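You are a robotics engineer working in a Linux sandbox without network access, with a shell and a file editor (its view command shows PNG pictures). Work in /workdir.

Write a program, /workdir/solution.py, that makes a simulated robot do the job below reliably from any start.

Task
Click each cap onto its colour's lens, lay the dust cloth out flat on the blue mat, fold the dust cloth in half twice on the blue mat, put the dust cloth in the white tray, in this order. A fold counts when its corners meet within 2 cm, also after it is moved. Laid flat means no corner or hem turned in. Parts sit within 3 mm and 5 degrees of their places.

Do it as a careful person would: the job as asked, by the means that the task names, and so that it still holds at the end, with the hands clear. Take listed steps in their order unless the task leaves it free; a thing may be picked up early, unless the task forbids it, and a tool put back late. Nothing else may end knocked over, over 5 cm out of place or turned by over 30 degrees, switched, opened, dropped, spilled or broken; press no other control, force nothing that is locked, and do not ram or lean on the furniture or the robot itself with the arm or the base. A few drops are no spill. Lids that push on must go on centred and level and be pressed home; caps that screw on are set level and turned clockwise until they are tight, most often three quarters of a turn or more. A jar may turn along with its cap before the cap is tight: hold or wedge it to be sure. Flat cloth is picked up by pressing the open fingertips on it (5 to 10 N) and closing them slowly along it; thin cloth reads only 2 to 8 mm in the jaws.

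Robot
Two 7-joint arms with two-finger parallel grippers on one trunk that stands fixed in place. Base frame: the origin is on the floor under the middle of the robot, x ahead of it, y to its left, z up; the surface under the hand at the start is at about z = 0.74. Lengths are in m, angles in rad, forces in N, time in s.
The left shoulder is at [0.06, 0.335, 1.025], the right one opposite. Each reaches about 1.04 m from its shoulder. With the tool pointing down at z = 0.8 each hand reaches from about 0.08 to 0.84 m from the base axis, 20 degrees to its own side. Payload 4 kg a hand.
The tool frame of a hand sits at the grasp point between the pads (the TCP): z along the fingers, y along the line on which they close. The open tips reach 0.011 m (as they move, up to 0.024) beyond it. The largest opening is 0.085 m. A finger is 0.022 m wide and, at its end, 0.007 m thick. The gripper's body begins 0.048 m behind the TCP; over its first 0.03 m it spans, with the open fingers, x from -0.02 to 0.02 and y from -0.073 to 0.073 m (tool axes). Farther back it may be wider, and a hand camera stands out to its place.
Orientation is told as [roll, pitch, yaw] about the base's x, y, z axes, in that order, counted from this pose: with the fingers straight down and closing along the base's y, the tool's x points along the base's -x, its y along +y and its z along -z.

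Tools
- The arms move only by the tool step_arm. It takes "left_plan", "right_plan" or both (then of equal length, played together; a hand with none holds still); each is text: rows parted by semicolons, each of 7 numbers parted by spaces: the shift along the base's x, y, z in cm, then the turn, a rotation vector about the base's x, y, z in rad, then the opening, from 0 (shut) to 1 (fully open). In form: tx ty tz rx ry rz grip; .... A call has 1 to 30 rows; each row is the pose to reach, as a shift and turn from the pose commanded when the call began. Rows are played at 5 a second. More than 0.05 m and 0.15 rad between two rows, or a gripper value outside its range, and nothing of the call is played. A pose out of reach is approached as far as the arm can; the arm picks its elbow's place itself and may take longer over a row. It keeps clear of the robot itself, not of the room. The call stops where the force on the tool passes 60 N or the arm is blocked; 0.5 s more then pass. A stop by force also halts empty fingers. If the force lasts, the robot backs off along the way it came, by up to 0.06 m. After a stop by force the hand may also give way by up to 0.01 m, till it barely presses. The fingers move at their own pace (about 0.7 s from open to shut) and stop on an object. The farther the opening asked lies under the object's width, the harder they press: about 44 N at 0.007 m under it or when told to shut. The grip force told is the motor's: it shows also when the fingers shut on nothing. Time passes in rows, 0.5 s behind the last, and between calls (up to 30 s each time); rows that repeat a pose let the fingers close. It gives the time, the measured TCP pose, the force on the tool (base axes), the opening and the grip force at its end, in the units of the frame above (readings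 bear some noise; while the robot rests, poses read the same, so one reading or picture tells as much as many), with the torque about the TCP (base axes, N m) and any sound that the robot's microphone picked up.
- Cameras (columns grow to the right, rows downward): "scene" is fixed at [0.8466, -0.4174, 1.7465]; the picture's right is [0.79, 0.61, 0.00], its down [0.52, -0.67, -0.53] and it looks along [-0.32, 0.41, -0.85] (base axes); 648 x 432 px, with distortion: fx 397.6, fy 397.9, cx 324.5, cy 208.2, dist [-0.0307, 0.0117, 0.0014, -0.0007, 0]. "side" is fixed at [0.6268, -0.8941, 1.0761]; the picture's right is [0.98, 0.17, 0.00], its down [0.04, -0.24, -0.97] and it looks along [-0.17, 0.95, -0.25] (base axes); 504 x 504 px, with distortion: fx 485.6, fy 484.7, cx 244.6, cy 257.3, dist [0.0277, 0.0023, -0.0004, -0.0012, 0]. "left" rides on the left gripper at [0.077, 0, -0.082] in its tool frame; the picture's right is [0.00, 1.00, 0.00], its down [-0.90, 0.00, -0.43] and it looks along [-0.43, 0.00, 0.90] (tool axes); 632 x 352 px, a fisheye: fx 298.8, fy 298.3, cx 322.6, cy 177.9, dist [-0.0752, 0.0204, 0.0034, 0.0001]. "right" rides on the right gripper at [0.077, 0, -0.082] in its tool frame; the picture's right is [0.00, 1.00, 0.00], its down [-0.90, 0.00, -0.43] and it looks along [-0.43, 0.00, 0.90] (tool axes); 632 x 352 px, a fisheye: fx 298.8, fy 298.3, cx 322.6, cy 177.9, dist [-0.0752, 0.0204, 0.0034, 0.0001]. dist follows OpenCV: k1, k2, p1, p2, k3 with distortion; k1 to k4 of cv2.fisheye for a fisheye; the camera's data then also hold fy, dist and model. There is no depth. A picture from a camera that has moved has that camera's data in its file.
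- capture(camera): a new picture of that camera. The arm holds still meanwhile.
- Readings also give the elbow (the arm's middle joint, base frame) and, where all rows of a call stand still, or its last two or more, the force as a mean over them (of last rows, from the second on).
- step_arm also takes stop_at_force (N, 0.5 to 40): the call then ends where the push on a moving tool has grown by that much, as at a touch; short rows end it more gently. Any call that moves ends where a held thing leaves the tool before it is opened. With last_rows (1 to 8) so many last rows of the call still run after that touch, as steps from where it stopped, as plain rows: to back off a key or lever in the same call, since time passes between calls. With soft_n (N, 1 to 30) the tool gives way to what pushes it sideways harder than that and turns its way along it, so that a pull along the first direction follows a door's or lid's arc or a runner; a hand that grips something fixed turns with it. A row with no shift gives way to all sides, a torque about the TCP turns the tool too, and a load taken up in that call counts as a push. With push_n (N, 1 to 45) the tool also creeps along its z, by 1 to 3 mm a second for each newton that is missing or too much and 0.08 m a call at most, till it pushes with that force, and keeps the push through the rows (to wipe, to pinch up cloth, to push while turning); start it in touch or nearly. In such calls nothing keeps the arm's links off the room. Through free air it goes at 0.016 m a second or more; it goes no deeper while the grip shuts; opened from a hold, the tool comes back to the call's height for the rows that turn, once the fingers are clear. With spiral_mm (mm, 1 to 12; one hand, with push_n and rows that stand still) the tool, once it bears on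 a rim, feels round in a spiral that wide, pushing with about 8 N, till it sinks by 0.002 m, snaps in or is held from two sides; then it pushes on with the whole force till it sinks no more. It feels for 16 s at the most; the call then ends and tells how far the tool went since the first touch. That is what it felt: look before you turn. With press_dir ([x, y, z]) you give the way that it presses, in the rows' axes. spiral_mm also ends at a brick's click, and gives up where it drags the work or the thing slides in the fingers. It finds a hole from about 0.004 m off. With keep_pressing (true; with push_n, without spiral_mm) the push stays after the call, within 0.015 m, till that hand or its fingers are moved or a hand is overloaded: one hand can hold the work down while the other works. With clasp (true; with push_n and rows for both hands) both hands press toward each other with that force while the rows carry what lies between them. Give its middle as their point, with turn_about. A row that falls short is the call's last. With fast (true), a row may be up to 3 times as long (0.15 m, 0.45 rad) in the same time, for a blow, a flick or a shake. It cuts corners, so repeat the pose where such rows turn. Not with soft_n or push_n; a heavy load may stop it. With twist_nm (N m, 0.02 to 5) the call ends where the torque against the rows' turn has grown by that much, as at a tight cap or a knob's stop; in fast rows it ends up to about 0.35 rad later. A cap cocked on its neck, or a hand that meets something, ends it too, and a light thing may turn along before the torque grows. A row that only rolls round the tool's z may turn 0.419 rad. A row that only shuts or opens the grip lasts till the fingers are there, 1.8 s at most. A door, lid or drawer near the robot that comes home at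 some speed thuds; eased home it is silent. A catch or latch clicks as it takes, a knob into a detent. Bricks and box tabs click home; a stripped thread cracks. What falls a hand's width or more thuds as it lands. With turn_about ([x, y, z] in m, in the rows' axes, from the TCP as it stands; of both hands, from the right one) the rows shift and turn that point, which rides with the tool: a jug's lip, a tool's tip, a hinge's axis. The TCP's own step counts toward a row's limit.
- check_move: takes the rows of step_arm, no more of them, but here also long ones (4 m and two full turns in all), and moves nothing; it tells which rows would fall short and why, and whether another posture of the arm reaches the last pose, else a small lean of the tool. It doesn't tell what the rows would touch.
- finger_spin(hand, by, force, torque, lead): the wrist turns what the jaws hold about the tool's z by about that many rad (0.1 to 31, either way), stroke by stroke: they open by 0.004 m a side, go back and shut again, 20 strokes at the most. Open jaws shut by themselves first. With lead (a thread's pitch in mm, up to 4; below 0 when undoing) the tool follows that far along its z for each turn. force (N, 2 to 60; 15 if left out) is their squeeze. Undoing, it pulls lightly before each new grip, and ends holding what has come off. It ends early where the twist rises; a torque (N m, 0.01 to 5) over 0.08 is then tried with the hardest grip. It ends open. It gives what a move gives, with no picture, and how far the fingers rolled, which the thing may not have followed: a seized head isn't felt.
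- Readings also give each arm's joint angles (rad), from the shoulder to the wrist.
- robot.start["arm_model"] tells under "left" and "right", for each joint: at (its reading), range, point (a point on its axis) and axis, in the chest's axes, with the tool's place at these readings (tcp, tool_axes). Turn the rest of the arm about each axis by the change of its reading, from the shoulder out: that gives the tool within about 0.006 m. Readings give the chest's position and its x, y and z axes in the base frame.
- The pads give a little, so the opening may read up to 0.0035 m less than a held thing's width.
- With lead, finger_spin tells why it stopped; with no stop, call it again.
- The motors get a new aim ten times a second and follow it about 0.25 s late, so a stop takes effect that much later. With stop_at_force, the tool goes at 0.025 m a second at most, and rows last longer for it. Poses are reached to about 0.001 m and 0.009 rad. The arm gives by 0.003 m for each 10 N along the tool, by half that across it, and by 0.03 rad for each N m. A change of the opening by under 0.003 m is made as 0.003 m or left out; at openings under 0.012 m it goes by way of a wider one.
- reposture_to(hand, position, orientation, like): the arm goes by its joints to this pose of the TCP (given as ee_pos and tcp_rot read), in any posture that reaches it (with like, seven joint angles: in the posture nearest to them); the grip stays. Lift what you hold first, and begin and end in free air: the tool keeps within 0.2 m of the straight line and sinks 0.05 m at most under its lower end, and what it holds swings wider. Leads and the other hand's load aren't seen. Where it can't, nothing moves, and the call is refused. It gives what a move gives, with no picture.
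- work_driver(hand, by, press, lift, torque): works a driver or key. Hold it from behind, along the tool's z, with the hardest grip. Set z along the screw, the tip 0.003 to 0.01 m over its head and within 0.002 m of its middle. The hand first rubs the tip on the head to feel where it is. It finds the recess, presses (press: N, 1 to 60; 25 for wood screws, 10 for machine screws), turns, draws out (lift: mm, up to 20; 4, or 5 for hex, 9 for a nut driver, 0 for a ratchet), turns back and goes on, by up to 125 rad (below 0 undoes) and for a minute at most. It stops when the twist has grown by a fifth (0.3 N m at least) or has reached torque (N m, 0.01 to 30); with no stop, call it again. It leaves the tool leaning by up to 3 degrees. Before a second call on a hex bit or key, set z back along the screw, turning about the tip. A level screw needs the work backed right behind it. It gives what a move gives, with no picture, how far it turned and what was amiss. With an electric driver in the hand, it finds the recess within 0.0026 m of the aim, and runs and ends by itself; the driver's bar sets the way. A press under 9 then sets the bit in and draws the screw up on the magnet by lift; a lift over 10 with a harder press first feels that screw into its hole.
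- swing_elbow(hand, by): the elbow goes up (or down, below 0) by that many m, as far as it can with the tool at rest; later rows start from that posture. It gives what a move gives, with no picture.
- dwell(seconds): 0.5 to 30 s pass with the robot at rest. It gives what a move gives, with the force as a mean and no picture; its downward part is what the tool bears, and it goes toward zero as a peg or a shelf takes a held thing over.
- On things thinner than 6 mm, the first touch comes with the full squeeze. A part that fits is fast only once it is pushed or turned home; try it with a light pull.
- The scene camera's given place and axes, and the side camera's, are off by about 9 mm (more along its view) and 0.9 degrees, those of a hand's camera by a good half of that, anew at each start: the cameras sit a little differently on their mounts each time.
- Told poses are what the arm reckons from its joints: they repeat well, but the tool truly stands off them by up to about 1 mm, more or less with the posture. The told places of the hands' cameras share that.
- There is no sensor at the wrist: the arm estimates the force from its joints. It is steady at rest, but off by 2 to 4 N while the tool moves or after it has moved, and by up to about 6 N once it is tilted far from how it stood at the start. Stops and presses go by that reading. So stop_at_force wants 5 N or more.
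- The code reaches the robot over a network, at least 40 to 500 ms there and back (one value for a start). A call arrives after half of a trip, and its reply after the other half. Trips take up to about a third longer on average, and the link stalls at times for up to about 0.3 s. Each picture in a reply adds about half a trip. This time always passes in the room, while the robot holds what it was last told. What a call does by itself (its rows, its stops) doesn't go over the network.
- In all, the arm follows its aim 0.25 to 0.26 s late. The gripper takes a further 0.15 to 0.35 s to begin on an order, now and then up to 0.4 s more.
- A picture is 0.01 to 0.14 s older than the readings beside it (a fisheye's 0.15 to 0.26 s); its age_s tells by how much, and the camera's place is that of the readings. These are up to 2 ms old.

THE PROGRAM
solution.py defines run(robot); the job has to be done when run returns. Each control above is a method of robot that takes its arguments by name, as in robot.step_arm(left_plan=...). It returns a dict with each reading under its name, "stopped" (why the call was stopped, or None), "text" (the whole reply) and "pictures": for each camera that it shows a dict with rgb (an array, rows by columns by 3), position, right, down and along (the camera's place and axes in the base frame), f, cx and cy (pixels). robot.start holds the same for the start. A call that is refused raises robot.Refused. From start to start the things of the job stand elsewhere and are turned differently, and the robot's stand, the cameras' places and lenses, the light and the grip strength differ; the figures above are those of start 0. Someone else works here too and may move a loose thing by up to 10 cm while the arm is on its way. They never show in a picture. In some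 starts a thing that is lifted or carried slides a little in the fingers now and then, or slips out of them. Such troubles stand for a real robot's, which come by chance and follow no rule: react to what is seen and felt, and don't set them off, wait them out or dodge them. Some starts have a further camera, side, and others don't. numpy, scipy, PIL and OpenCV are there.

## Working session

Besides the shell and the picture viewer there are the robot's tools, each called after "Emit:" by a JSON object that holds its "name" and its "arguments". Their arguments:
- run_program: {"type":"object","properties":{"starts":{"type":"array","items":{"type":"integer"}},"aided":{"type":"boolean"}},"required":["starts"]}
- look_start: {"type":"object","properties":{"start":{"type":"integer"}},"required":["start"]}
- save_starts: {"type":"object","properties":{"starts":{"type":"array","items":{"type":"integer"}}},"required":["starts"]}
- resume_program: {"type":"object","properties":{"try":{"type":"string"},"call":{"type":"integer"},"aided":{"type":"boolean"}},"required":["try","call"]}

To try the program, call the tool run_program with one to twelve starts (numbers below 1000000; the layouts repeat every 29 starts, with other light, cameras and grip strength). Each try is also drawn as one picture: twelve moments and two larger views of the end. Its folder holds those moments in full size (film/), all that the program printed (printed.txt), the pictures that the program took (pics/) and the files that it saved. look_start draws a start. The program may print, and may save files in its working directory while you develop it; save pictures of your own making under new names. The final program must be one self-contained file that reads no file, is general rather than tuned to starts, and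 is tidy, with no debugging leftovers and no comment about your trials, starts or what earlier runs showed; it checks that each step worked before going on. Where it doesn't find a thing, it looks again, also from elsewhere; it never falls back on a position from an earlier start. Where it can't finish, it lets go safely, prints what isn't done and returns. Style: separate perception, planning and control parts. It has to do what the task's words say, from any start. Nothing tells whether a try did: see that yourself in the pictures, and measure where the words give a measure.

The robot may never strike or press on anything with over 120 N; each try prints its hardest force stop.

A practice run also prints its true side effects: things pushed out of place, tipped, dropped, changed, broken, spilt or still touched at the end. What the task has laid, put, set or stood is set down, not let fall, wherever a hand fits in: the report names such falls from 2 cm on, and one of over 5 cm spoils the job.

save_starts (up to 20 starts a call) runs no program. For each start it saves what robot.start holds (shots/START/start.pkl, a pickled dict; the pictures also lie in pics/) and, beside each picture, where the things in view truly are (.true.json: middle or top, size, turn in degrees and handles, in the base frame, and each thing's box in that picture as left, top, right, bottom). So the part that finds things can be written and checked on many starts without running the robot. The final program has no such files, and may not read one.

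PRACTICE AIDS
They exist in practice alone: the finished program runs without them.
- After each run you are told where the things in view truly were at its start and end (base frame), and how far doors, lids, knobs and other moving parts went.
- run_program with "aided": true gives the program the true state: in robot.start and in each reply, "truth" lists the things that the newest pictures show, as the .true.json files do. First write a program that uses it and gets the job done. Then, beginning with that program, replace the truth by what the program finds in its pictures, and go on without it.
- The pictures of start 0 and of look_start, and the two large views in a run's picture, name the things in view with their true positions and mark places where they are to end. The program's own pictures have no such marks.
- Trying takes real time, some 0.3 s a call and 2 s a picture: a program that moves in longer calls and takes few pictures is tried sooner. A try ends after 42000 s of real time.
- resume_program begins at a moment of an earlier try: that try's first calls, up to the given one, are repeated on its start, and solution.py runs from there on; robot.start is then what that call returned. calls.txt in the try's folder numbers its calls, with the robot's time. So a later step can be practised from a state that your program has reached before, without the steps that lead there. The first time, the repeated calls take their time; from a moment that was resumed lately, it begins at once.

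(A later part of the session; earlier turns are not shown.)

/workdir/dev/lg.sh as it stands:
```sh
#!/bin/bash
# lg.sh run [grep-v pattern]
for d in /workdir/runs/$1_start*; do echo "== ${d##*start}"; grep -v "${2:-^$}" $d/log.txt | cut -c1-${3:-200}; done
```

Emit:
{"name": "run_program", "arguments": {"starts": [2,3,5,9,10,12,15,16,18], "aided": true}}

```text
start 2: the program ran to its end; ended at 229 s after 108 calls; force stops 0; side effects: none; picture: runs/091_start2/film.png
truly, at the start (base frame, m): purple lens cap middle [0.605, -0.489, 0.746], turned 126.0 degrees; red lens cap middle [0.674, -0.447, 0.746], turned -110.0 degrees; yellow lens cap middle [0.461, -0.474, 0.746], turned 21.0 degrees; green lens cap middle [0.743, -0.454, 0.746], turned -83.0 degrees; blue lens cap middle [0.536, -0.446, 0.746], turned -97.0 degrees; dust cloth middle [0.643, -0.078, 0.751], its own corners [[0.497, -0.265, 0.743], [0.652, -0.212, 0.743], [0.798, 0.099, 0.763], [0.656, 0.049, 0.743]], 39% lying open; blue mat top [0.675, -0.06, 0.742], turned -90.0 degrees; white tray top [0.658, 0.339, 0.744], turned -93.0 degrees; chamber cover middle [0.58, -0.62, 0.757], turned -90.0 degrees
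truly, at the end (base frame, m): purple lens cap middle [0.605, -0.489, 0.746], turned 126.0 degrees; red lens cap middle [0.674, -0.447, 0.746], turned -110.0 degrees; yellow lens cap middle [0.461, -0.474, 0.746], turned 21.0 degrees; green lens cap middle [0.743, -0.454, 0.746], turned -83.0 degrees; blue lens cap middle [0.536, -0.446, 0.746], turned -97.0 degrees; dust cloth middle [0.552, -0.087, 0.748], its own corners [[0.501, -0.19, 0.743], [0.479, -0.166, 0.745], [0.495, -0.168, 0.748], [0.492, -0.179, 0.745]], 27% lying open; blue mat top [0.675, -0.06, 0.742], turned -90.0 degrees; white tray top [0.658, 0.339, 0.744], turned -93.0 degrees; chamber cover middle [0.58, -0.62, 0.757], turned -90.0 degrees; white tray middle [0.658, 0.339, 0.755], turned -93.0 degrees; scrap tray middle [0.72, -0.62, 0.751], turned -90.0 degrees
cloth: the fingers missed the crease

start 3: the program ran to its end; ended at 119 s after 73 calls; force stops 0; side effects: none; picture: runs/091_start3/film.png
truly, at the start (base frame, m): purple lens cap middle [0.68, -0.404, 0.746], turned -147.0 degrees; red lens cap middle [0.59, -0.352, 0.746], turned 109.0 degrees; yellow lens cap middle [0.658, -0.336, 0.746], turned -20.0 degrees; green lens cap middle [0.749, -0.363, 0.746], turned -108.0 degrees; blue lens cap middle [0.487, -0.395, 0.746], turned -19.0 degrees; dust cloth middle [0.631, 0.083, 0.751], its own corners [[0.51, -0.122, 0.743], [0.657, -0.049, 0.743], [0.758, 0.28, 0.761], [0.627, 0.211, 0.743]], 38% lying open; blue mat top [0.675, 0.04, 0.742], turned -90.0 degrees; white tray top [0.673, 0.436, 0.744], turned -91.0 degrees; chamber cover middle [0.58, -0.52, 0.757], turned -90.0 degrees; scrap tray middle [0.72, -0.52, 0.751], turned -90.0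 degrees
truly, at the end (base frame, m): purple lens cap middle [0.68, -0.404, 0.746], turned -147.0 degrees; red lens cap middle [0.59, -0.352, 0.746], turned 109.0 degrees; yellow lens cap middle [0.658, -0.336, 0.746], turned -20.0 degrees; green lens cap middle [0.749, -0.363, 0.746], turned -108.0 degrees; blue lens cap middle [0.487, -0.395, 0.746], turned -19.0 degrees; dust cloth middle [0.652, 0.006, 0.743], its own corners [[0.84, -0.145, 0.743], [0.847, 0.15, 0.743], [0.457, 0.15, 0.743], [0.463, -0.146, 0.744]], 100% lying open; blue mat top [0.675, 0.04, 0.742], turned -90.0 degrees; white tray top [0.673, 0.436, 0.744], turned -91.0 degrees; chamber cover middle [0.58, -0.52, 0.757], turned -90.0 degrees; white tray middle [0.673, 0.436, 0.755], turned -91.0 degrees; scrap tray middle [0.72, -0.52, 0.751], turned -90.0 degrees
cloth: the fingers missed the middle of an edge

start 5: the program ran to its end; ended at 72 s after 44 calls; force stops 0; side effects: none; picture: runs/091_start5/film.png
truly, at the start (base frame, m): purple lens cap middle [0.689, -0.5, 0.746], turned -97.0 degrees; red lens cap middle [0.638, -0.474, 0.746], turned -36.0 degrees; yellow lens cap middle [0.476, -0.456, 0.746], turned 136.0 degrees; green lens cap middle [0.747, -0.465, 0.746], turned 13.0 degrees; blue lens cap middle [0.55, -0.464, 0.746], turned -94.0 degrees; dust cloth middle [0.68, -0.08, 0.751], its own corners [[0.527, -0.262, 0.743], [0.684, -0.214, 0.743], [0.839, 0.092, 0.763], [0.696, 0.047, 0.743]], 39% lying open; blue mat top [0.675, -0.06, 0.742], turned -90.0 degrees; white tray top [0.597, 0.33, 0.744], turned -93.0 degrees; chamber cover middle [0.58, -0.62, 0.757], turned -90.0 degrees; scrap tray middle [0.72, -0.62, 0.751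], turned -90.0 degrees; white tray middle [0.597, 0.33, 0.755], turned -93.0 degrees
truly, at the end (base frame, m): purple lens cap middle [0.689, -0.5, 0.746], turned -97.0 degrees; red lens cap middle [0.638, -0.474, 0.746], turned -36.0 degrees; yellow lens cap middle [0.476, -0.456, 0.746], turned 136.0 degrees; green lens cap middle [0.747, -0.465, 0.746], turned 13.0 degrees; blue lens cap middle [0.55, -0.464, 0.746], turned -94.0 degrees; dust cloth middle [0.655, -0.059, 0.759], its own corners [[0.686, 0.017, 0.744], [0.725, 0.109, 0.743], [0.546, -0.158, 0.743], [0.616, -0.188, 0.743]], 33% lying open; blue mat top [0.675, -0.06, 0.742], turned -90.0 degrees; white tray top [0.597, 0.33, 0.744], turned -93.0 degrees; white tray middle [0.597, 0.33, 0.755], turned -93.0 degrees; chamber cover middle [0.58, -0.62, 0.757], turned -90.0 degrees; scrap tray middle [0.72, -0.62, 0.751], turned -90.0 degrees
cloth: it has left the fingers

start 9: the program ran to its end; ended at 212 s after 108 calls; force stops 0; side effects: none; picture: runs/091_start9/film.png
truly, at the start (base frame, m): purple lens cap middle [0.485, -0.581, 0.746], turned -110.0 degrees; red lens cap middle [0.679, -0.479, 0.746], turned 103.0 degrees; yellow lens cap middle [0.658, -0.418, 0.746], turned -49.0 degrees; green lens cap middle [0.75, -0.443, 0.746], turned 30.0 degrees; blue lens cap middle [0.543, -0.479, 0.746], turned -11.0 degrees; dust cloth middle [0.638, -0.034, 0.751], its own corners [[0.515, -0.236, 0.743], [0.662, -0.167, 0.743], [0.77, 0.16, 0.762], [0.636, 0.094, 0.743]], 39% lying open; blue mat top [0.675, -0.06, 0.742], turned -90.0 degrees; white tray top [0.581, 0.329, 0.744], turned -91.0 degrees; chamber cover middle [0.58, -0.62, 0.757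], turned -90.0 degrees; scrap tray middle [0.72, -0.62, 0.751], turned -90.0 degrees
truly, at the end (base frame, m): purple lens cap middle [0.485, -0.581, 0.746], turned -110.0 degrees; red lens cap middle [0.679, -0.479, 0.746], turned 103.0 degrees; yellow lens cap middle [0.658, -0.418, 0.746], turned -49.0 degrees; green lens cap middle [0.75, -0.443, 0.746], turned 30.0 degrees; blue lens cap middle [0.543, -0.479, 0.746], turned -11.0 degrees; dust cloth middle [0.569, -0.087, 0.748], its own corners [[0.51, -0.186, 0.744], [0.506, -0.172, 0.753], [0.515, -0.173, 0.749], [0.512, -0.185, 0.746]], 27% lying open; blue mat top [0.675, -0.06, 0.742], turned -90.0 degrees; white tray top [0.581, 0.329, 0.744], turned -91.0 degrees; white tray middle [0.581, 0.329, 0.755], turned -91.0 degrees; chamber cover middle [0.58, -0.62, 0.757], turned -90.0 degrees; scrap tray middle [0.72, -0.62, 0.751], turned -90.0 degrees
cloth: the fingers missed the crease

start 10: the program ran to its end; ended at 197 s after 105 calls; force stops 0; side effects: none; picture: runs/091_start10/film.png
truly, at the start (base frame, m): purple lens cap middle [0.492, -0.493, 0.746], turned 87.0 degrees; red lens cap middle [0.463, -0.393, 0.746], turned 129.0 degrees; yellow lens cap middle [0.538, -0.421, 0.746], turned -98.0 degrees; green lens cap middle [0.746, -0.416, 0.746], turned -86.0 degrees; blue lens cap middle [0.662, -0.394, 0.746], turned -164.0 degrees; dust cloth middle [0.634, 0.02, 0.751], its own corners [[0.554, -0.204, 0.743], [0.687, -0.106, 0.743], [0.722, 0.237, 0.761], [0.605, 0.144, 0.743]], 39% lying open; blue mat top [0.675, -0.01, 0.742], turned -90.0 degrees; white tray top [0.602, 0.39, 0.744], turned -89.0 degrees; chamber cover middle [0.58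, -0.57, 0.757], turned -90.0 degrees; scrap tray middle [0.72, -0.57, 0.751], turned -90.0 degrees
truly, at the end (base frame, m): purple lens cap middle [0.492, -0.493, 0.746], turned 87.0 degrees; red lens cap middle [0.463, -0.393, 0.746], turned 129.0 degrees; yellow lens cap middle [0.538, -0.421, 0.746], turned -98.0 degrees; green lens cap middle [0.746, -0.416, 0.746], turned -86.0 degrees; blue lens cap middle [0.662, -0.394, 0.746], turned -164.0 degrees; dust cloth middle [0.56, -0.017, 0.748], its own corners [[0.499, -0.113, 0.743], [0.495, -0.116, 0.748], [0.502, -0.117, 0.746], [0.501, -0.114, 0.744]], 26% lying open; blue mat top [0.675, -0.01, 0.742], turned -90.0 degrees; white tray top [0.602, 0.39, 0.744], turned -89.0 degrees; chamber cover middle [0.58, -0.57, 0.757], turned -90.0 degrees; white tray middle [0.602, 0.39, 0.755], turned -89.0 degrees; scrap tray middle [0.72, -0.57, 0.751], turned -90.0 degrees
cloth: the tray is not in sight

start 12: the program ran to its end; ended at 221 s after 114 calls; force stops 0; side effects: none; picture: runs/091_start12/film.png
truly, at the start (base frame, m): purple lens cap middle [0.64, -0.492, 0.746], turned 77.0 degrees; red lens cap middle [0.678, -0.404, 0.746], turned 83.0 degrees; yellow lens cap middle [0.484, -0.451, 0.746], turned 12.0 degrees; green lens cap middle [0.744, -0.415, 0.746], turned -23.0 degrees; blue lens cap middle [0.585, -0.412, 0.746], turned -113.0 degrees; dust cloth middle [0.727, -0.045, 0.751], its own corners [[0.62, -0.258, 0.743], [0.764, -0.175, 0.743], [0.842, 0.159, 0.762], [0.714, 0.082, 0.743]], 39% lying open; blue mat top [0.675, -0.01, 0.742], turned -90.0 degrees; white tray top [0.64, 0.403, 0.744], turned -91.0 degrees; chamber cover middle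 [0.58, -0.57, 0.757], turned -90.0 degrees; scrap tray middle [0.72, -0.57, 0.751], turned -90.0 degrees
truly, at the end (base frame, m): purple lens cap middle [0.64, -0.492, 0.746], turned 77.0 degrees; red lens cap middle [0.678, -0.404, 0.746], turned 83.0 degrees; yellow lens cap middle [0.484, -0.451, 0.746], turned 12.0 degrees; green lens cap middle [0.744, -0.415, 0.746], turned -23.0 degrees; blue lens cap middle [0.585, -0.412, 0.746], turned -113.0 degrees; dust cloth middle [0.645, 0.404, 0.749], its own corners [[0.559, 0.32, 0.747], [0.548, 0.345, 0.748], [0.569, 0.321, 0.749], [0.563, 0.32, 0.748]], 26% lying open; blue mat top [0.675, -0.01, 0.742], turned -90.0 degrees; white tray top [0.64, 0.403, 0.744], turned -91.0 degrees; white tray middle [0.64, 0.403, 0.755], turned -91.0 degrees; chamber cover middle [0.58, -0.57, 0.757], turned -90.0 degrees; scrap tray middle [0.72, -0.57, 0.751], turned -90.0 degrees

start 15: the program ran to its end; ended at 219 s after 114 calls; force stops 0; side effects: none; picture: runs/091_start15/film.png
truly, at the start (base frame, m): purple lens cap middle [0.767, -0.327, 0.746], turned -67.0 degrees; red lens cap middle [0.717, -0.381, 0.746], turned 104.0 degrees; yellow lens cap middle [0.521, -0.349, 0.746], turned 33.0 degrees; green lens cap middle [0.631, -0.349, 0.746], turned -150.0 degrees; blue lens cap middle [0.485, -0.419, 0.746], turned 28.0 degrees; dust cloth middle [0.71, 0.036, 0.751], its own corners [[0.611, -0.18, 0.743], [0.752, -0.093, 0.743], [0.816, 0.244, 0.763], [0.692, 0.162, 0.743]], 39% lying open; blue mat top [0.675, 0.04, 0.742], turned -90.0 degrees; white tray top [0.623, 0.428, 0.744], turned -96.0 degrees; chamber cover middle [0.58, -0.52, 0.757], turned -90.0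 degrees
truly, at the end (base frame, m): purple lens cap middle [0.767, -0.327, 0.746], turned -67.0 degrees; red lens cap middle [0.717, -0.381, 0.746], turned 104.0 degrees; yellow lens cap middle [0.521, -0.349, 0.746], turned 33.0 degrees; green lens cap middle [0.631, -0.349, 0.746], turned -150.0 degrees; blue lens cap middle [0.485, -0.419, 0.746], turned 28.0 degrees; dust cloth middle [0.612, 0.436, 0.751], its own corners [[0.509, 0.4, 0.745], [0.504, 0.396, 0.75], [0.506, 0.395, 0.748], [0.507, 0.401, 0.747]], 26% lying open; blue mat top [0.675, 0.04, 0.742], turned -90.0 degrees; white tray top [0.623, 0.428, 0.744], turned -96.0 degrees; chamber cover middle [0.58, -0.52, 0.757], turned -90.0 degrees; white tray middle [0.623, 0.428, 0.755], turned -96.0 degrees; scrap tray middle [0.72, -0.52, 0.751], turned -90.0 degrees

start 16: the program ran to its end; ended at 213 s after 114 calls; force stops 0; side effects: none; picture: runs/091_start16/film.png
truly, at the start (base frame, m): purple lens cap middle [0.706, -0.499, 0.746], turned -89.0 degrees; red lens cap middle [0.452, -0.415, 0.746], turned -119.0 degrees; yellow lens cap middle [0.492, -0.471, 0.746], turned -95.0 degrees; green lens cap middle [0.705, -0.439, 0.746], turned -173.0 degrees; blue lens cap middle [0.552, -0.482, 0.746], turned 83.0 degrees; dust cloth middle [0.701, -0.036, 0.751], its own corners [[0.581, -0.241, 0.743], [0.729, -0.167, 0.743], [0.83, 0.16, 0.762], [0.697, 0.092, 0.743]], 38% lying open; blue mat top [0.675, -0.06, 0.742], turned -90.0 degrees; white tray top [0.58, 0.315, 0.744], turned -90.0 degrees; chamber cover middle [0.58, -0.62, 0.757], turned -90.0 degrees; white tray middle [0.58, 0.315, 0.755], turned -90.0 degrees; scrap tray middle [0.72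, -0.62, 0.751], turned -90.0 degrees
truly, at the end (base frame, m): purple lens cap middle [0.706, -0.499, 0.746], turned -89.0 degrees; red lens cap middle [0.452, -0.415, 0.746], turned -119.0 degrees; yellow lens cap middle [0.492, -0.471, 0.746], turned -95.0 degrees; green lens cap middle [0.705, -0.439, 0.746], turned -173.0 degrees; blue lens cap middle [0.552, -0.482, 0.746], turned 83.0 degrees; dust cloth middle [0.573, 0.303, 0.749], its own corners [[0.474, 0.249, 0.746], [0.471, 0.253, 0.753], [0.476, 0.255, 0.751], [0.475, 0.248, 0.747]], 25% lying open; blue mat top [0.675, -0.06, 0.742], turned -90.0 degrees; white tray top [0.58, 0.315, 0.744], turned -90.0 degrees; white tray middle [0.58, 0.315, 0.755], turned -90.0 degrees; chamber cover middle [0.58, -0.62, 0.757], turned -90.0 degrees; scrap tray middle [0.72, -0.62, 0.751], turned -90.0 degrees

start 18: the program ran to its end; ended at 120 s after 73 calls; force stops 0; side effects: none; picture: runs/091_start18/film.png
truly, at the start (base frame, m): purple lens cap middle [0.727, -0.337, 0.746], turned -113.0 degrees; red lens cap middle [0.519, -0.385, 0.746], turned -164.0 degrees; yellow lens cap middle [0.534, -0.296, 0.746], turned -81.0 degrees; green lens cap middle [0.755, -0.277, 0.746], turned -100.0 degrees; blue lens cap middle [0.658, -0.305, 0.746], turned -133.0 degrees; dust cloth middle [0.684, 0.084, 0.751], its own corners [[0.506, -0.074, 0.743], [0.669, -0.048, 0.743], [0.872, 0.226, 0.765], [0.718, 0.208, 0.743]], 39% lying open; blue mat top [0.675, 0.09, 0.742], turned -90.0 degrees; white tray top [0.613, 0.477, 0.744], turned -92.0 degrees; chamber cover middle [0.58, -0.47, 0.757], turned -90.0 degrees; white tray middle [0.613, 0.477, 0.755], turned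 -92.0 degrees
truly, at the end (base frame, m): purple lens cap middle [0.727, -0.337, 0.746], turned -113.0 degrees; red lens cap middle [0.519, -0.385, 0.746], turned -164.0 degrees; yellow lens cap middle [0.534, -0.296, 0.746], turned -81.0 degrees; green lens cap middle [0.755, -0.277, 0.746], turned -100.0 degrees; blue lens cap middle [0.658, -0.305, 0.746], turned -133.0 degrees; dust cloth middle [0.647, 0.054, 0.743], its own corners [[0.843, -0.089, 0.743], [0.835, 0.195, 0.754], [0.456, 0.198, 0.743], [0.461, -0.098, 0.743]], 97% lying open; blue mat top [0.675, 0.09, 0.742], turned -90.0 degrees; white tray top [0.613, 0.477, 0.744], turned -92.0 degrees; chamber cover middle [0.58, -0.47, 0.757], turned -90.0 degrees; white tray middle [0.613, 0.477, 0.755], turned -92.0 degrees; scrap tray middle [0.72, -0.47, 0.751], turned -90.0 degrees
cloth: the fingers missed the middle of an edge
```

```bash
cd /workdir; dev/lg.sh 091 " corner \| pinch\|spread\|laid\|slide\|overview\|flat?\| off \|^tray\|straighten\|^half\|^folded\|in tray" 170
```

```text
== 10
VARIANT 14 (0.0100 1.0600)
 CLOTH half t114 [498 -128 744] [402 144 725] 21:5 30:2 open 0.51 top 0.770
 scoop overhang 0.0357 (r c1 w2.8 [-10.6 0.7 -17.5])
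  rot 2 moved [1.8 14.9] [-0.3 0.6] [8.5 5.3] [6.7 8.4] [-0.3 0.6]
  landed [-3.6 7.7] [25 7.4] [24 12.3] [-2.7 7.3]
  released [4.5 3.9] [-0.4 2.9] [5.5 -1.0] [5.9 2.1]
TROUBLE the tray is not in sight
 CLOTH then t184 [499 -113 743] [495 -116 748] 10:7 20:6 21:7 30:2 31:7 32:4 open 0.26 top 0.771
DONE False
== 12
VARIANT 18 (0.0080 1.0000)
 CLOTH half t132 [500 -131 744] [402 147 723] 21:2 30:3 open 0.52 top 0.769
 scoop overhang 0.0357 (r c1 w2.4 [-15.4 0.3 -19.4])
  rot 2 moved [-1.2 3.7] [1.2 1.7] [11.0 13.8] [10.4 17.3] [3.0 0.9]
  landed [-2.9 2.5] [24 4.4] [24 8.0] [0.2 2.2]
  released [10.8 -3.7] [2.4 4.5] [17.5 -5.7] [13.9 -4.0]
   before [-8.2 8.3] [6.8 -2.1] [3.1 -0.4] max 18 w85.2
   clamped [-6.6 16.4] [7.7 -2.5] [3.6 0.5] max 24 w11.5
   carried [-8.3 17.9] [8.0 -0.9] [2.0 1.0] max 25 w11.3
   lowered [-11.4 26] [10.0 1.2] [4.0 0.1] max 33 w11.3
   stowed [-11.2 25] [10.0 1.1] [4.0 0.0] max 32 w84.7
DONE True
== 15
VARIANT 19 (0.0020 1.0600)
 CLOTH half t124 [501 -130 743] [400 147 726] 21:2 30:2 open 0.52 top 0.769
 scoop overhang 0.0345 (r c1 w2.8 [-17.7 1.1 -19.2])
  rot 7 moved [-5.8 2.8] [0.2 1.6] [13.2 8.0] [12.6 13.0] [-0.3 0.8]
  landed [-4.9 -9.3] [24 -0.7] [24 4.3] [-5.4 -10.1]
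  released [-0.4 -9.5] [0.2 -14.5] [1.7 -11.9] [-0.1 -10.9]
   before [0.1 -5.0] [1.8 -2.6] [0.2 -1.4] max 6 w85.1
   clamped [0.3 -6.4] [1.3 -3.4] [-0.4 -2.2] max 7 w2.8
   carried [-1.1 -6.2] [0.7 -5.0] [-0.9 -1.1] max 7 w2.8
   lowered [-2.1 0.7] [-0.6 -3.1] [-2.3 1.7] max 5 w2.8
   stowed [-4.4 -4.7] [-2.3 -5.4] [-2.1 0.7] max 8 w85.1
DONE True
== 16
VARIANT 15 (0.0080 1.0000)
 CLOTH half t125 [500 -170 744] [403 109 730] 21:2 30:2 open 0.52 top 0.770
 scoop overhang 0.0314 (r c1 w2.6 [-14.3 0.9 -15.0])
  rot -1 moved [-7.0 3.7] [-0.8 0.9] [13.9 11.3] [12.7 19.3] [-0.8 0.9]
  landed [-11.2 1.7] [21 3.4] [19.3 11.3] [-10.3 1.4]
  released [-6.1 -4.5] [-6.1 -4.5] [-3.9 -4.3] [-4.9 -4.0]
   before [0.0 0.0] [2.2 0.4] [1.2 0.7] max 6 w84.8
   clamped [-2.7 5.0] [1.1 3.8] [0.0 0.0] max 11 w1.9
   carried [-2.0 1.0] [1.0 2.0] [0.0 0.0] max 7 w1.9
   lowered [-3.0 5.0] [2.0 6.0] [1.0 -1.0] max 9 w1.9
   stowed [-3.0 4.0] [1.9 6.0] [1.0 -1.0] max 9 w85.1
DONE True
== 18
VARIANT 20 (0.0100 1.0600)
TROUBLE the fingers missed the middle of an edge
 CLOTH then t108 [843 -89 743] [835 195 754] [456 198 743] [461 -98 743]  open 0.97 top 0.756
DONE False
== 2
VARIANT 21 (0.0080 1.0000)
 CLOTH half t136 [501 -174 744] [398 103 730] 21:25 30:15 open 0.52 top 0.766
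 scoop overhang 0.0282 (r c2 w2.5 [-21 0.9 -5.1])
  rot 0 moved [0.4 9.6] [3.9 -11.3] [-2.2 23] [8.1 5.3] [0.3 1.8]
  landed [0.5 -17.5] [16.9 20] [13.7 3.1] [-4.4 -5.0]
  released [2.0 -19.2] [-9.9 5.7] [4.7 -0.9] [-3.8 -6.3]
   before [-9.3 26] [4.5 17.9] [-4.4 13.4] max 28 w85.1
   clamped [-8.8 31] [4.6 22] [-3.1 13.9] max 33 w0.8
TROUBLE the fingers missed the crease
 CLOTH then t216 [501 -190 743] [479 -166 745] 10:33 20:23 21:16 30:14 31:18 32:12 open 0.27 top 0.767
DONE False
== 3
VARIANT 16 (0.0020 1.0600)
TROUBLE the fingers missed the middle of an edge
 CLOTH then t107 [840 -145 743] [847 150 743] [457 150 743] [463 -146 744]  open 1.00 top 0.754
DONE False
== 5
VARIANT 22 (0.0020 1.0600)
TROUBLE it has left the fingers
 CLOTH then t58 [363 123 903] [442 107 1088] [317 58 777] [448 79 744]  open 0.13 top 1.129
  STEP t=60.1  (right hand out of reach, approached as far as the arm can: row 4 (row 4: joint 6 at its end (1 is at the shoulder); short by 0.004 m and 0.0 rad)) r [0.45
DONE False
== 9
VARIANT 17 (0.0100 1.0600)
 CLOTH half t124 [502 -174 745] [402 103 729] 21:2 30:2 open 0.52 top 0.768
 scoop overhang 0.0333 (r c1 w2.4 [-13.7 0.4 -20.0])
  rot 0 moved [-1.0 9.6] [-1.3 0.4] [7.8 11.8] [7.4 10.8] [-0.9 1.3]
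  landed [-5.3 -6.6] [22 6.9] [22 6.9] [-4.9 -5.7]
  released [7.6 -12.0] [3.0 -2.5] [15.4 -1.2] [9.0 -11.5]
   before [-3.9 9.9] [8.6 10.2] [1.3 0.4] max 13 w85.3
   clamped [4.7 15.6] [10.4 9.3] [2.2 -0.0] max 19 w0.8
TROUBLE the fingers missed the crease
 CLOTH then t200 [510 -186 744] [507 -170 754] 10:19 20:15 21:9 30:3 31:18 32:13 open 0.26 top 0.774
DONE False
```

```bash
cd /workdir; for s in 2 3 5 18; do echo == $s; grep -v "VARIANT\|straighten" runs/091_start$s/log.txt | head -22 | cut -c1-190 | grep -v "rot \|landed\|released\|scoop"; done; grep -h "^tray" runs/091_start*/log.txt; cat src/18_tray.py
```

```text
== 2
 CLOTH overview t28 [497 -265 743] [652 -212 743] [798 99 763] [656 49 743]  open 0.39 top 0.775
flat? False (- - - -) area 0.369
spread (1.1700 2.1000 4.4700) ([651 -215] [494 -265])
 corner right 0.14 moved [2.4 -0.4] err [-0.9 -0.4]
 pinch 0.000 ((r c0 w2.5 [-12.6 0.0 1.2]))
 corner left 0.32 moved [-11.8 -3.5] err [-1.1 -2.0]
 pinch 0.000 ((l c1 w2.5 [4.3 -0.5 3.1]))
 laid ((l c1 w2.5 [4.3 -0.2 2.7]) (r c0 w2.5 [-9.1 0.6 0.6]))
 CLOTH overview t85 [889 -168 743] [898 124 744] [509 131 743] [507 -167 743]  open 1.00 top 0.757
flat? False (0.18 0.19 0.06 0.12 [386 290] -0.0058) area 0.987
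 slide (([523 115] [-53 4.2]) ([521 -154] [-51 -6.2]))
 CLOTH overview t101 [851 -167 743] [852 125 744] [457 130 743] [457 -170 743]  open 1.00 top 0.751
flat? True (0.17 0.20 0.31 0.09 [396 292] -0.0094) area 1.003
 pinch 0.000 ((l c2 w2.5 [-27 165 18.2]) (r c0 w2.5 [-18.2 173 17.0]))
 off left [3.1 -0.0] (0.1678 -0.1740)
 off right [-2.5 -0.0] (0.1728 -0.1777)
 CLOTH half t136 [501 -174 744] [398 103 730] 21:25 30:15 open 0.52 top 0.766
half [537 4.6 357 199 305] True ([0.5 6.6] [-1.9 -1.0 0.2 4.6 7.2] 503)
== 3
 CLOTH overview t24 [510 -122 743] [657 -49 743] [758 280 761] [627 211 743]  open 0.38 top 0.775
flat? False (- - - -) area 0.368
spread (1.3100 4.4800 5.9900) ([656 -49] [511 -122])
 corner right 0.20 moved [-0.1 -1.3] err [1.0 -1.3]
 pinch 0.000 ((r c0 w2.4 [-14.5 0.5 1.0]))
 corner left 0.38 moved [-8.7 -3.9] err [-0.2 -0.0]
 pinch 0.000 ((l c1 w1.9 [0.5 -0.3 5.2]))
 laid ((l c1 w1.9 [5.7 0.5 7.2]) (r c0 w2.4 [-12.6 0.1 0.8]))
 CLOTH overview t73 [892 -146 744] [890 147 743] [512 157 743] [510 -141 744]  open 1.00 top 0.758
flat? False (0.14 0.15 0.23 0.10 [384 290] -0.0075) area 0.984
 slide (([526 144] [-56 3.8]) ([524 -126] [-53 -6.8]))
 CLOTH overview t88 [848 -140 743] [850 154 743] [457 154 743] [461 -145 744]  open 1.00 top 0.754
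flat? True (0.02 0.18 0.40 0.34 [392 290] -0.0117) area 1.001
 pinch 0.000 ((l c1 w2.7 [-16.1 -175 17.5]) (r c0 w2.7 [-23 172 17.4]))
 off left [-4.1 0.0] (0.1783 -0.1701)
 off right [-19.2 -0.1] (0.1753 -0.2136)
TROUBLE the fingers missed the middle of an edge
 CLOTH then t107 [840 -145 743] [847 150 743] [457 150 743] [463 -146 744]  open 1.00 top 0.754
DONE False
== 5
 CLOTH overview t23 [527 -262 743] [684 -214 743] [839 92 763] [696 47 743]  open 0.39 top 0.775
flat? False (- - - -) area 0.369
spread (1.1700 4.7600 5.0100) ([683 -213] [526 -261])
 corner right 0.13 moved [1.9 0.7] err [0.6 1.4]
 pinch 0.000 ((r c0 w2.0 [-14.2 1.8 7.1]))
 corner left 0.21 moved [-3.3 0.6] err [-0.6 1.6]
 pinch 0.017 ((l c1 w2.0 [-7.5 7.5 13.9]))
TROUBLE it has left the fingers
 CLOTH then t58 [363 123 903] [442 107 1088] [317 58 777] [448 79 744]  open 0.13 top 1.129
  STEP t=60.1  (right hand out of reach, approached as far as the arm can: row 4 (row 4: joint 6 at its end (1 is at the shoulder); short by 0.004 m and 0.0 rad)) r [0.4541, -0.1498, 1.1671]
DONE False
== 18
 CLOTH overview t22 [506 -74 743] [669 -48 743] [872 226 765] [718 208 743]  open 0.39 top 0.777
flat? False (- - - -) area 0.374
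spread (1.2500 4.2900 5.4900) ([667 -49] [502 -74])
 corner right 0.09 moved [1.8 0.6] err [-2.3 0.2]
 pinch 0.000 ((r c0 w2.4 [-12.0 1.0 -0.5]))
 corner left 0.26 moved [-11.1 -4.4] err [-1.2 -2.2]
 pinch 0.000 ((l c1 w2.4 [-0.1 1.7 -17.0]))
 laid ((l c1 w2.4 [1.7 0.6 -17.1]) (r c0 w2.4 [-10.8 0.5 -0.3]))
 CLOTH overview t73 [900 -90 743] [894 190 757] [505 199 743] [507 -99 743]  open 1.00 top 0.757
flat? False (0.19 0.17 0.31 0.19 [389 292] -0.0031) area 0.993
 slide (([518 183] [-49 8.0]) ([519 -86] [-50 -2.4]))
 CLOTH overview t87 [851 -92 743] [852 193 752] [456 203 743] [456 -97 743]  open 1.00 top 0.752
flat? True (0.02 0.13 0.12 0.37 [395 290] -0.0087) area 1.006
 pinch 0.000 ((l c1 w2.4 [-14.1 -177 5.1]) (r c3 w2.4 [-20 -176 17.3]))
 off left [-1.4 0.0] (0.1836 -0.1807)
 off right [-21 -0.3] (0.1730 -0.2158)
TROUBLE the fingers missed the middle of an edge
 CLOTH then t108 [843 -89 743] [835 195 754] [456 198 743] [461 -98 743]  open 0.97 top 0.756
DONE False
tray left [673 490 -0.0 265 215] 0.0000 None
tray right None 0 None
tray left [640 402 -8.9 265 215] 1.0000 None
tray left [640 402 -15.2 265 215] 0.5000 None
tray left [641 403 -8.8 265 216] 1.0000 None
tray left [625 427 -100 264 214] 1.0000 None
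tray left [625 433 -141 264 215] 0.6667 None
tray left None 0 None
tray left [582 315 -8.4 264 214] 1.0000 None
tray left [581 311 -8.1 263 215] 0.5417 None
tray left [582 315 -9.5 264 214] 0.9583 None
tray left [658 337 -51 265 215] 1.0000 None
tray left [582 328 -21 266 216] 0.9583 None


# ---------------------------------------------------------------------------
# Perception: the tray
# ---------------------------------------------------------------------------

TRAY_SIZE = (0.265, 0.215)
TRAY_FLOOR_Z = 0.744
TRAY_RIM_Z = 0.77


def whiteness(view, mat):
    """How much less yellow than the table round the mat each pixel is; 0 for what is dark, blue or orange."""
    red, green, blue = cv2.split(view.smooth + 0.01)
    tint = np.log(2 * blue / (red + green))
    chart = Chart(mat.middle - 0.3, mat.middle + 0.3, 0.004)
    strip = (np.abs(mat.outside(chart.xy) - 0.009) < 0.004) & (chart.draw(view, view.paint("table"), TABLE_Z) > 0.99)
    if strip.sum() < 20:
        return np.zeros_like(tint)
    tint -= np.median(chart.draw(view, tint, TABLE_Z)[strip])
    return tint.clip(0) * (tint < 0.5) * (view.brightness > 0.55)


def find_tray(view, mat):
    """The white box beside the mat, and the share of its outline that the view confirms."""
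    white = whiteness(view, mat)
    chart = Chart(mat.middle + [-0.28, 0.1], mat.middle + [0.28, 0.75], 0.004)
    seen = (chart.draw(view, white, TRAY_RIM_Z) > 0.1) & (mat.outside(chart.xy) > 0)
    found = patches(grown(grown(seen, -3), 3), 0.3 * np.prod(TRAY_SIZE) / chart.cell ** 2)
    if not found:
        return None, 0
    rough = Rectangle.around(chart.xy[found[0]])
    pixels = edges(np.minimum(white, 0.25), 0.09)
    pixels = pixels[within(grown(view.paint("table") & (white < 0.06), 3), pixels)]
    rays = view.bearings(pixels)
    rays = rays[np.abs(rough.outside(view.on_level(rays, TRAY_RIM_Z))) < 0.05]
    levels = [view.on_level(rays, z) for z in np.linspace(TABLE_Z, TRAY_RIM_Z, 4)]

    def errors(guess):
        return np.min([Rectangle(*guess).outside(xy) for xy in levels], 0)

    tray = Rectangle(*fit(errors, [*rough[:3], *TRAY_SIZE], [0.03, 0.03, 0.1, 0.001, 0.001], narrowing(0.03, 0.002)))
    confirmed = levels[-1][np.abs(errors(tray)) < 0.004] - tray.middle
    sectors = np.bincount((np.arctan2(*confirmed.T) % (2 * np.pi) * 12 / np.pi).astype(int), minlength=24)
    return tray, np.mean(sectors >= 4)
```

```bash
cd /workdir && ls && wc -l src/*.py && cat mk.sh && cat src/00_head.py
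```

```text
__pycache__
dev
exp
mk.sh
montage.py
pics
pv.sh
runs
shots
solution.py
src
src_bak_049
src_bak_050
src_bak_052
src_bak_057
src_bak_071
src_bak_072
src_bak_075
src_bak_082
src_bak_085Y
src_bak_089
src_bak_090pin
start0
v
   68 src/00_head.py
   97 src/10_see.py
  124 src/12_table.py
  172 src/14_caps.py
  161 src/16_cloth.py
   45 src/18_tray.py
  109 src/20_kin.py
   20 src/21_survey.py
   70 src/22_capplan.py
  304 src/24_clothplan.py
  118 src/30_arms.py
   37 src/35_site.py
  197 src/40_capjob.py
  288 src/50_clothjob.py
   96 src/90_dev.py
 1906 total
#!/bin/bash
# mk.sh exp.py : library + experiment -> solution.py
cd /workdir; cat src/[0-8]*.py src/90_dev.py $1 > solution.py; python3 -m py_compile solution.py
"""Caps the lenses, spreads the dust cloth, folds it twice and puts it in the tray."""
import re
from collections import namedtuple
from contextlib import suppress

import cv2
import numpy as np
from scipy import ndimage
from scipy.spatial.transform import Rotation

HANDS = ("left", "right")
UP = np.array([0.0, 0.0, 1.0])
TABLE_Z = 0.74
MAT_Z = 0.742

DEBUG = {}  # DEV
Pose = namedtuple("Pose", "p R grip")


class Trouble(Exception):
    """A step did not go as planned."""


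def unit(v):
    v = np.asarray(v, float)
    return v / np.linalg.norm(v)


def heading(angle):
    return np.array([np.cos(angle), np.sin(angle)])


def azimuth(v):
    return float(np.arctan2(v[1], v[0]))


def wrap(angle, period=2 * np.pi):
    return (angle + period / 2) % period - period / 2


def point(xy, z):
    return np.array([xy[0], xy[1], z], float)


def turn(vector):
    return Rotation.from_rotvec(vector).as_matrix()


def turn_between(first, second):
    return Rotation.from_matrix(second @ first.T).as_rotvec()


def fit(errors, guess, spread, tolerances):
    """Least squares that ignores outliers; each value is expected within its spread of the guess."""
    guess, spread = np.array(guess, float), np.array(spread, float)
    values = guess.copy()
    for tolerance in tolerances:
        error = errors(values)
        slopes = np.column_stack([(errors(values + step) - error) * 100 for step in np.diag(spread) / 100])
        weighted = slopes.T * (0.1 * tolerance ** 2 / (tolerance ** 2 + error ** 2) ** 2)
        values -= spread * np.linalg.solve(weighted @ slopes + np.eye(len(values)),
                                           weighted @ error + (values - guess) / spread)
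    return values


def narrowing(first, last, steps=12):
    return [*np.geomspace(first, last, steps), last, last]
```

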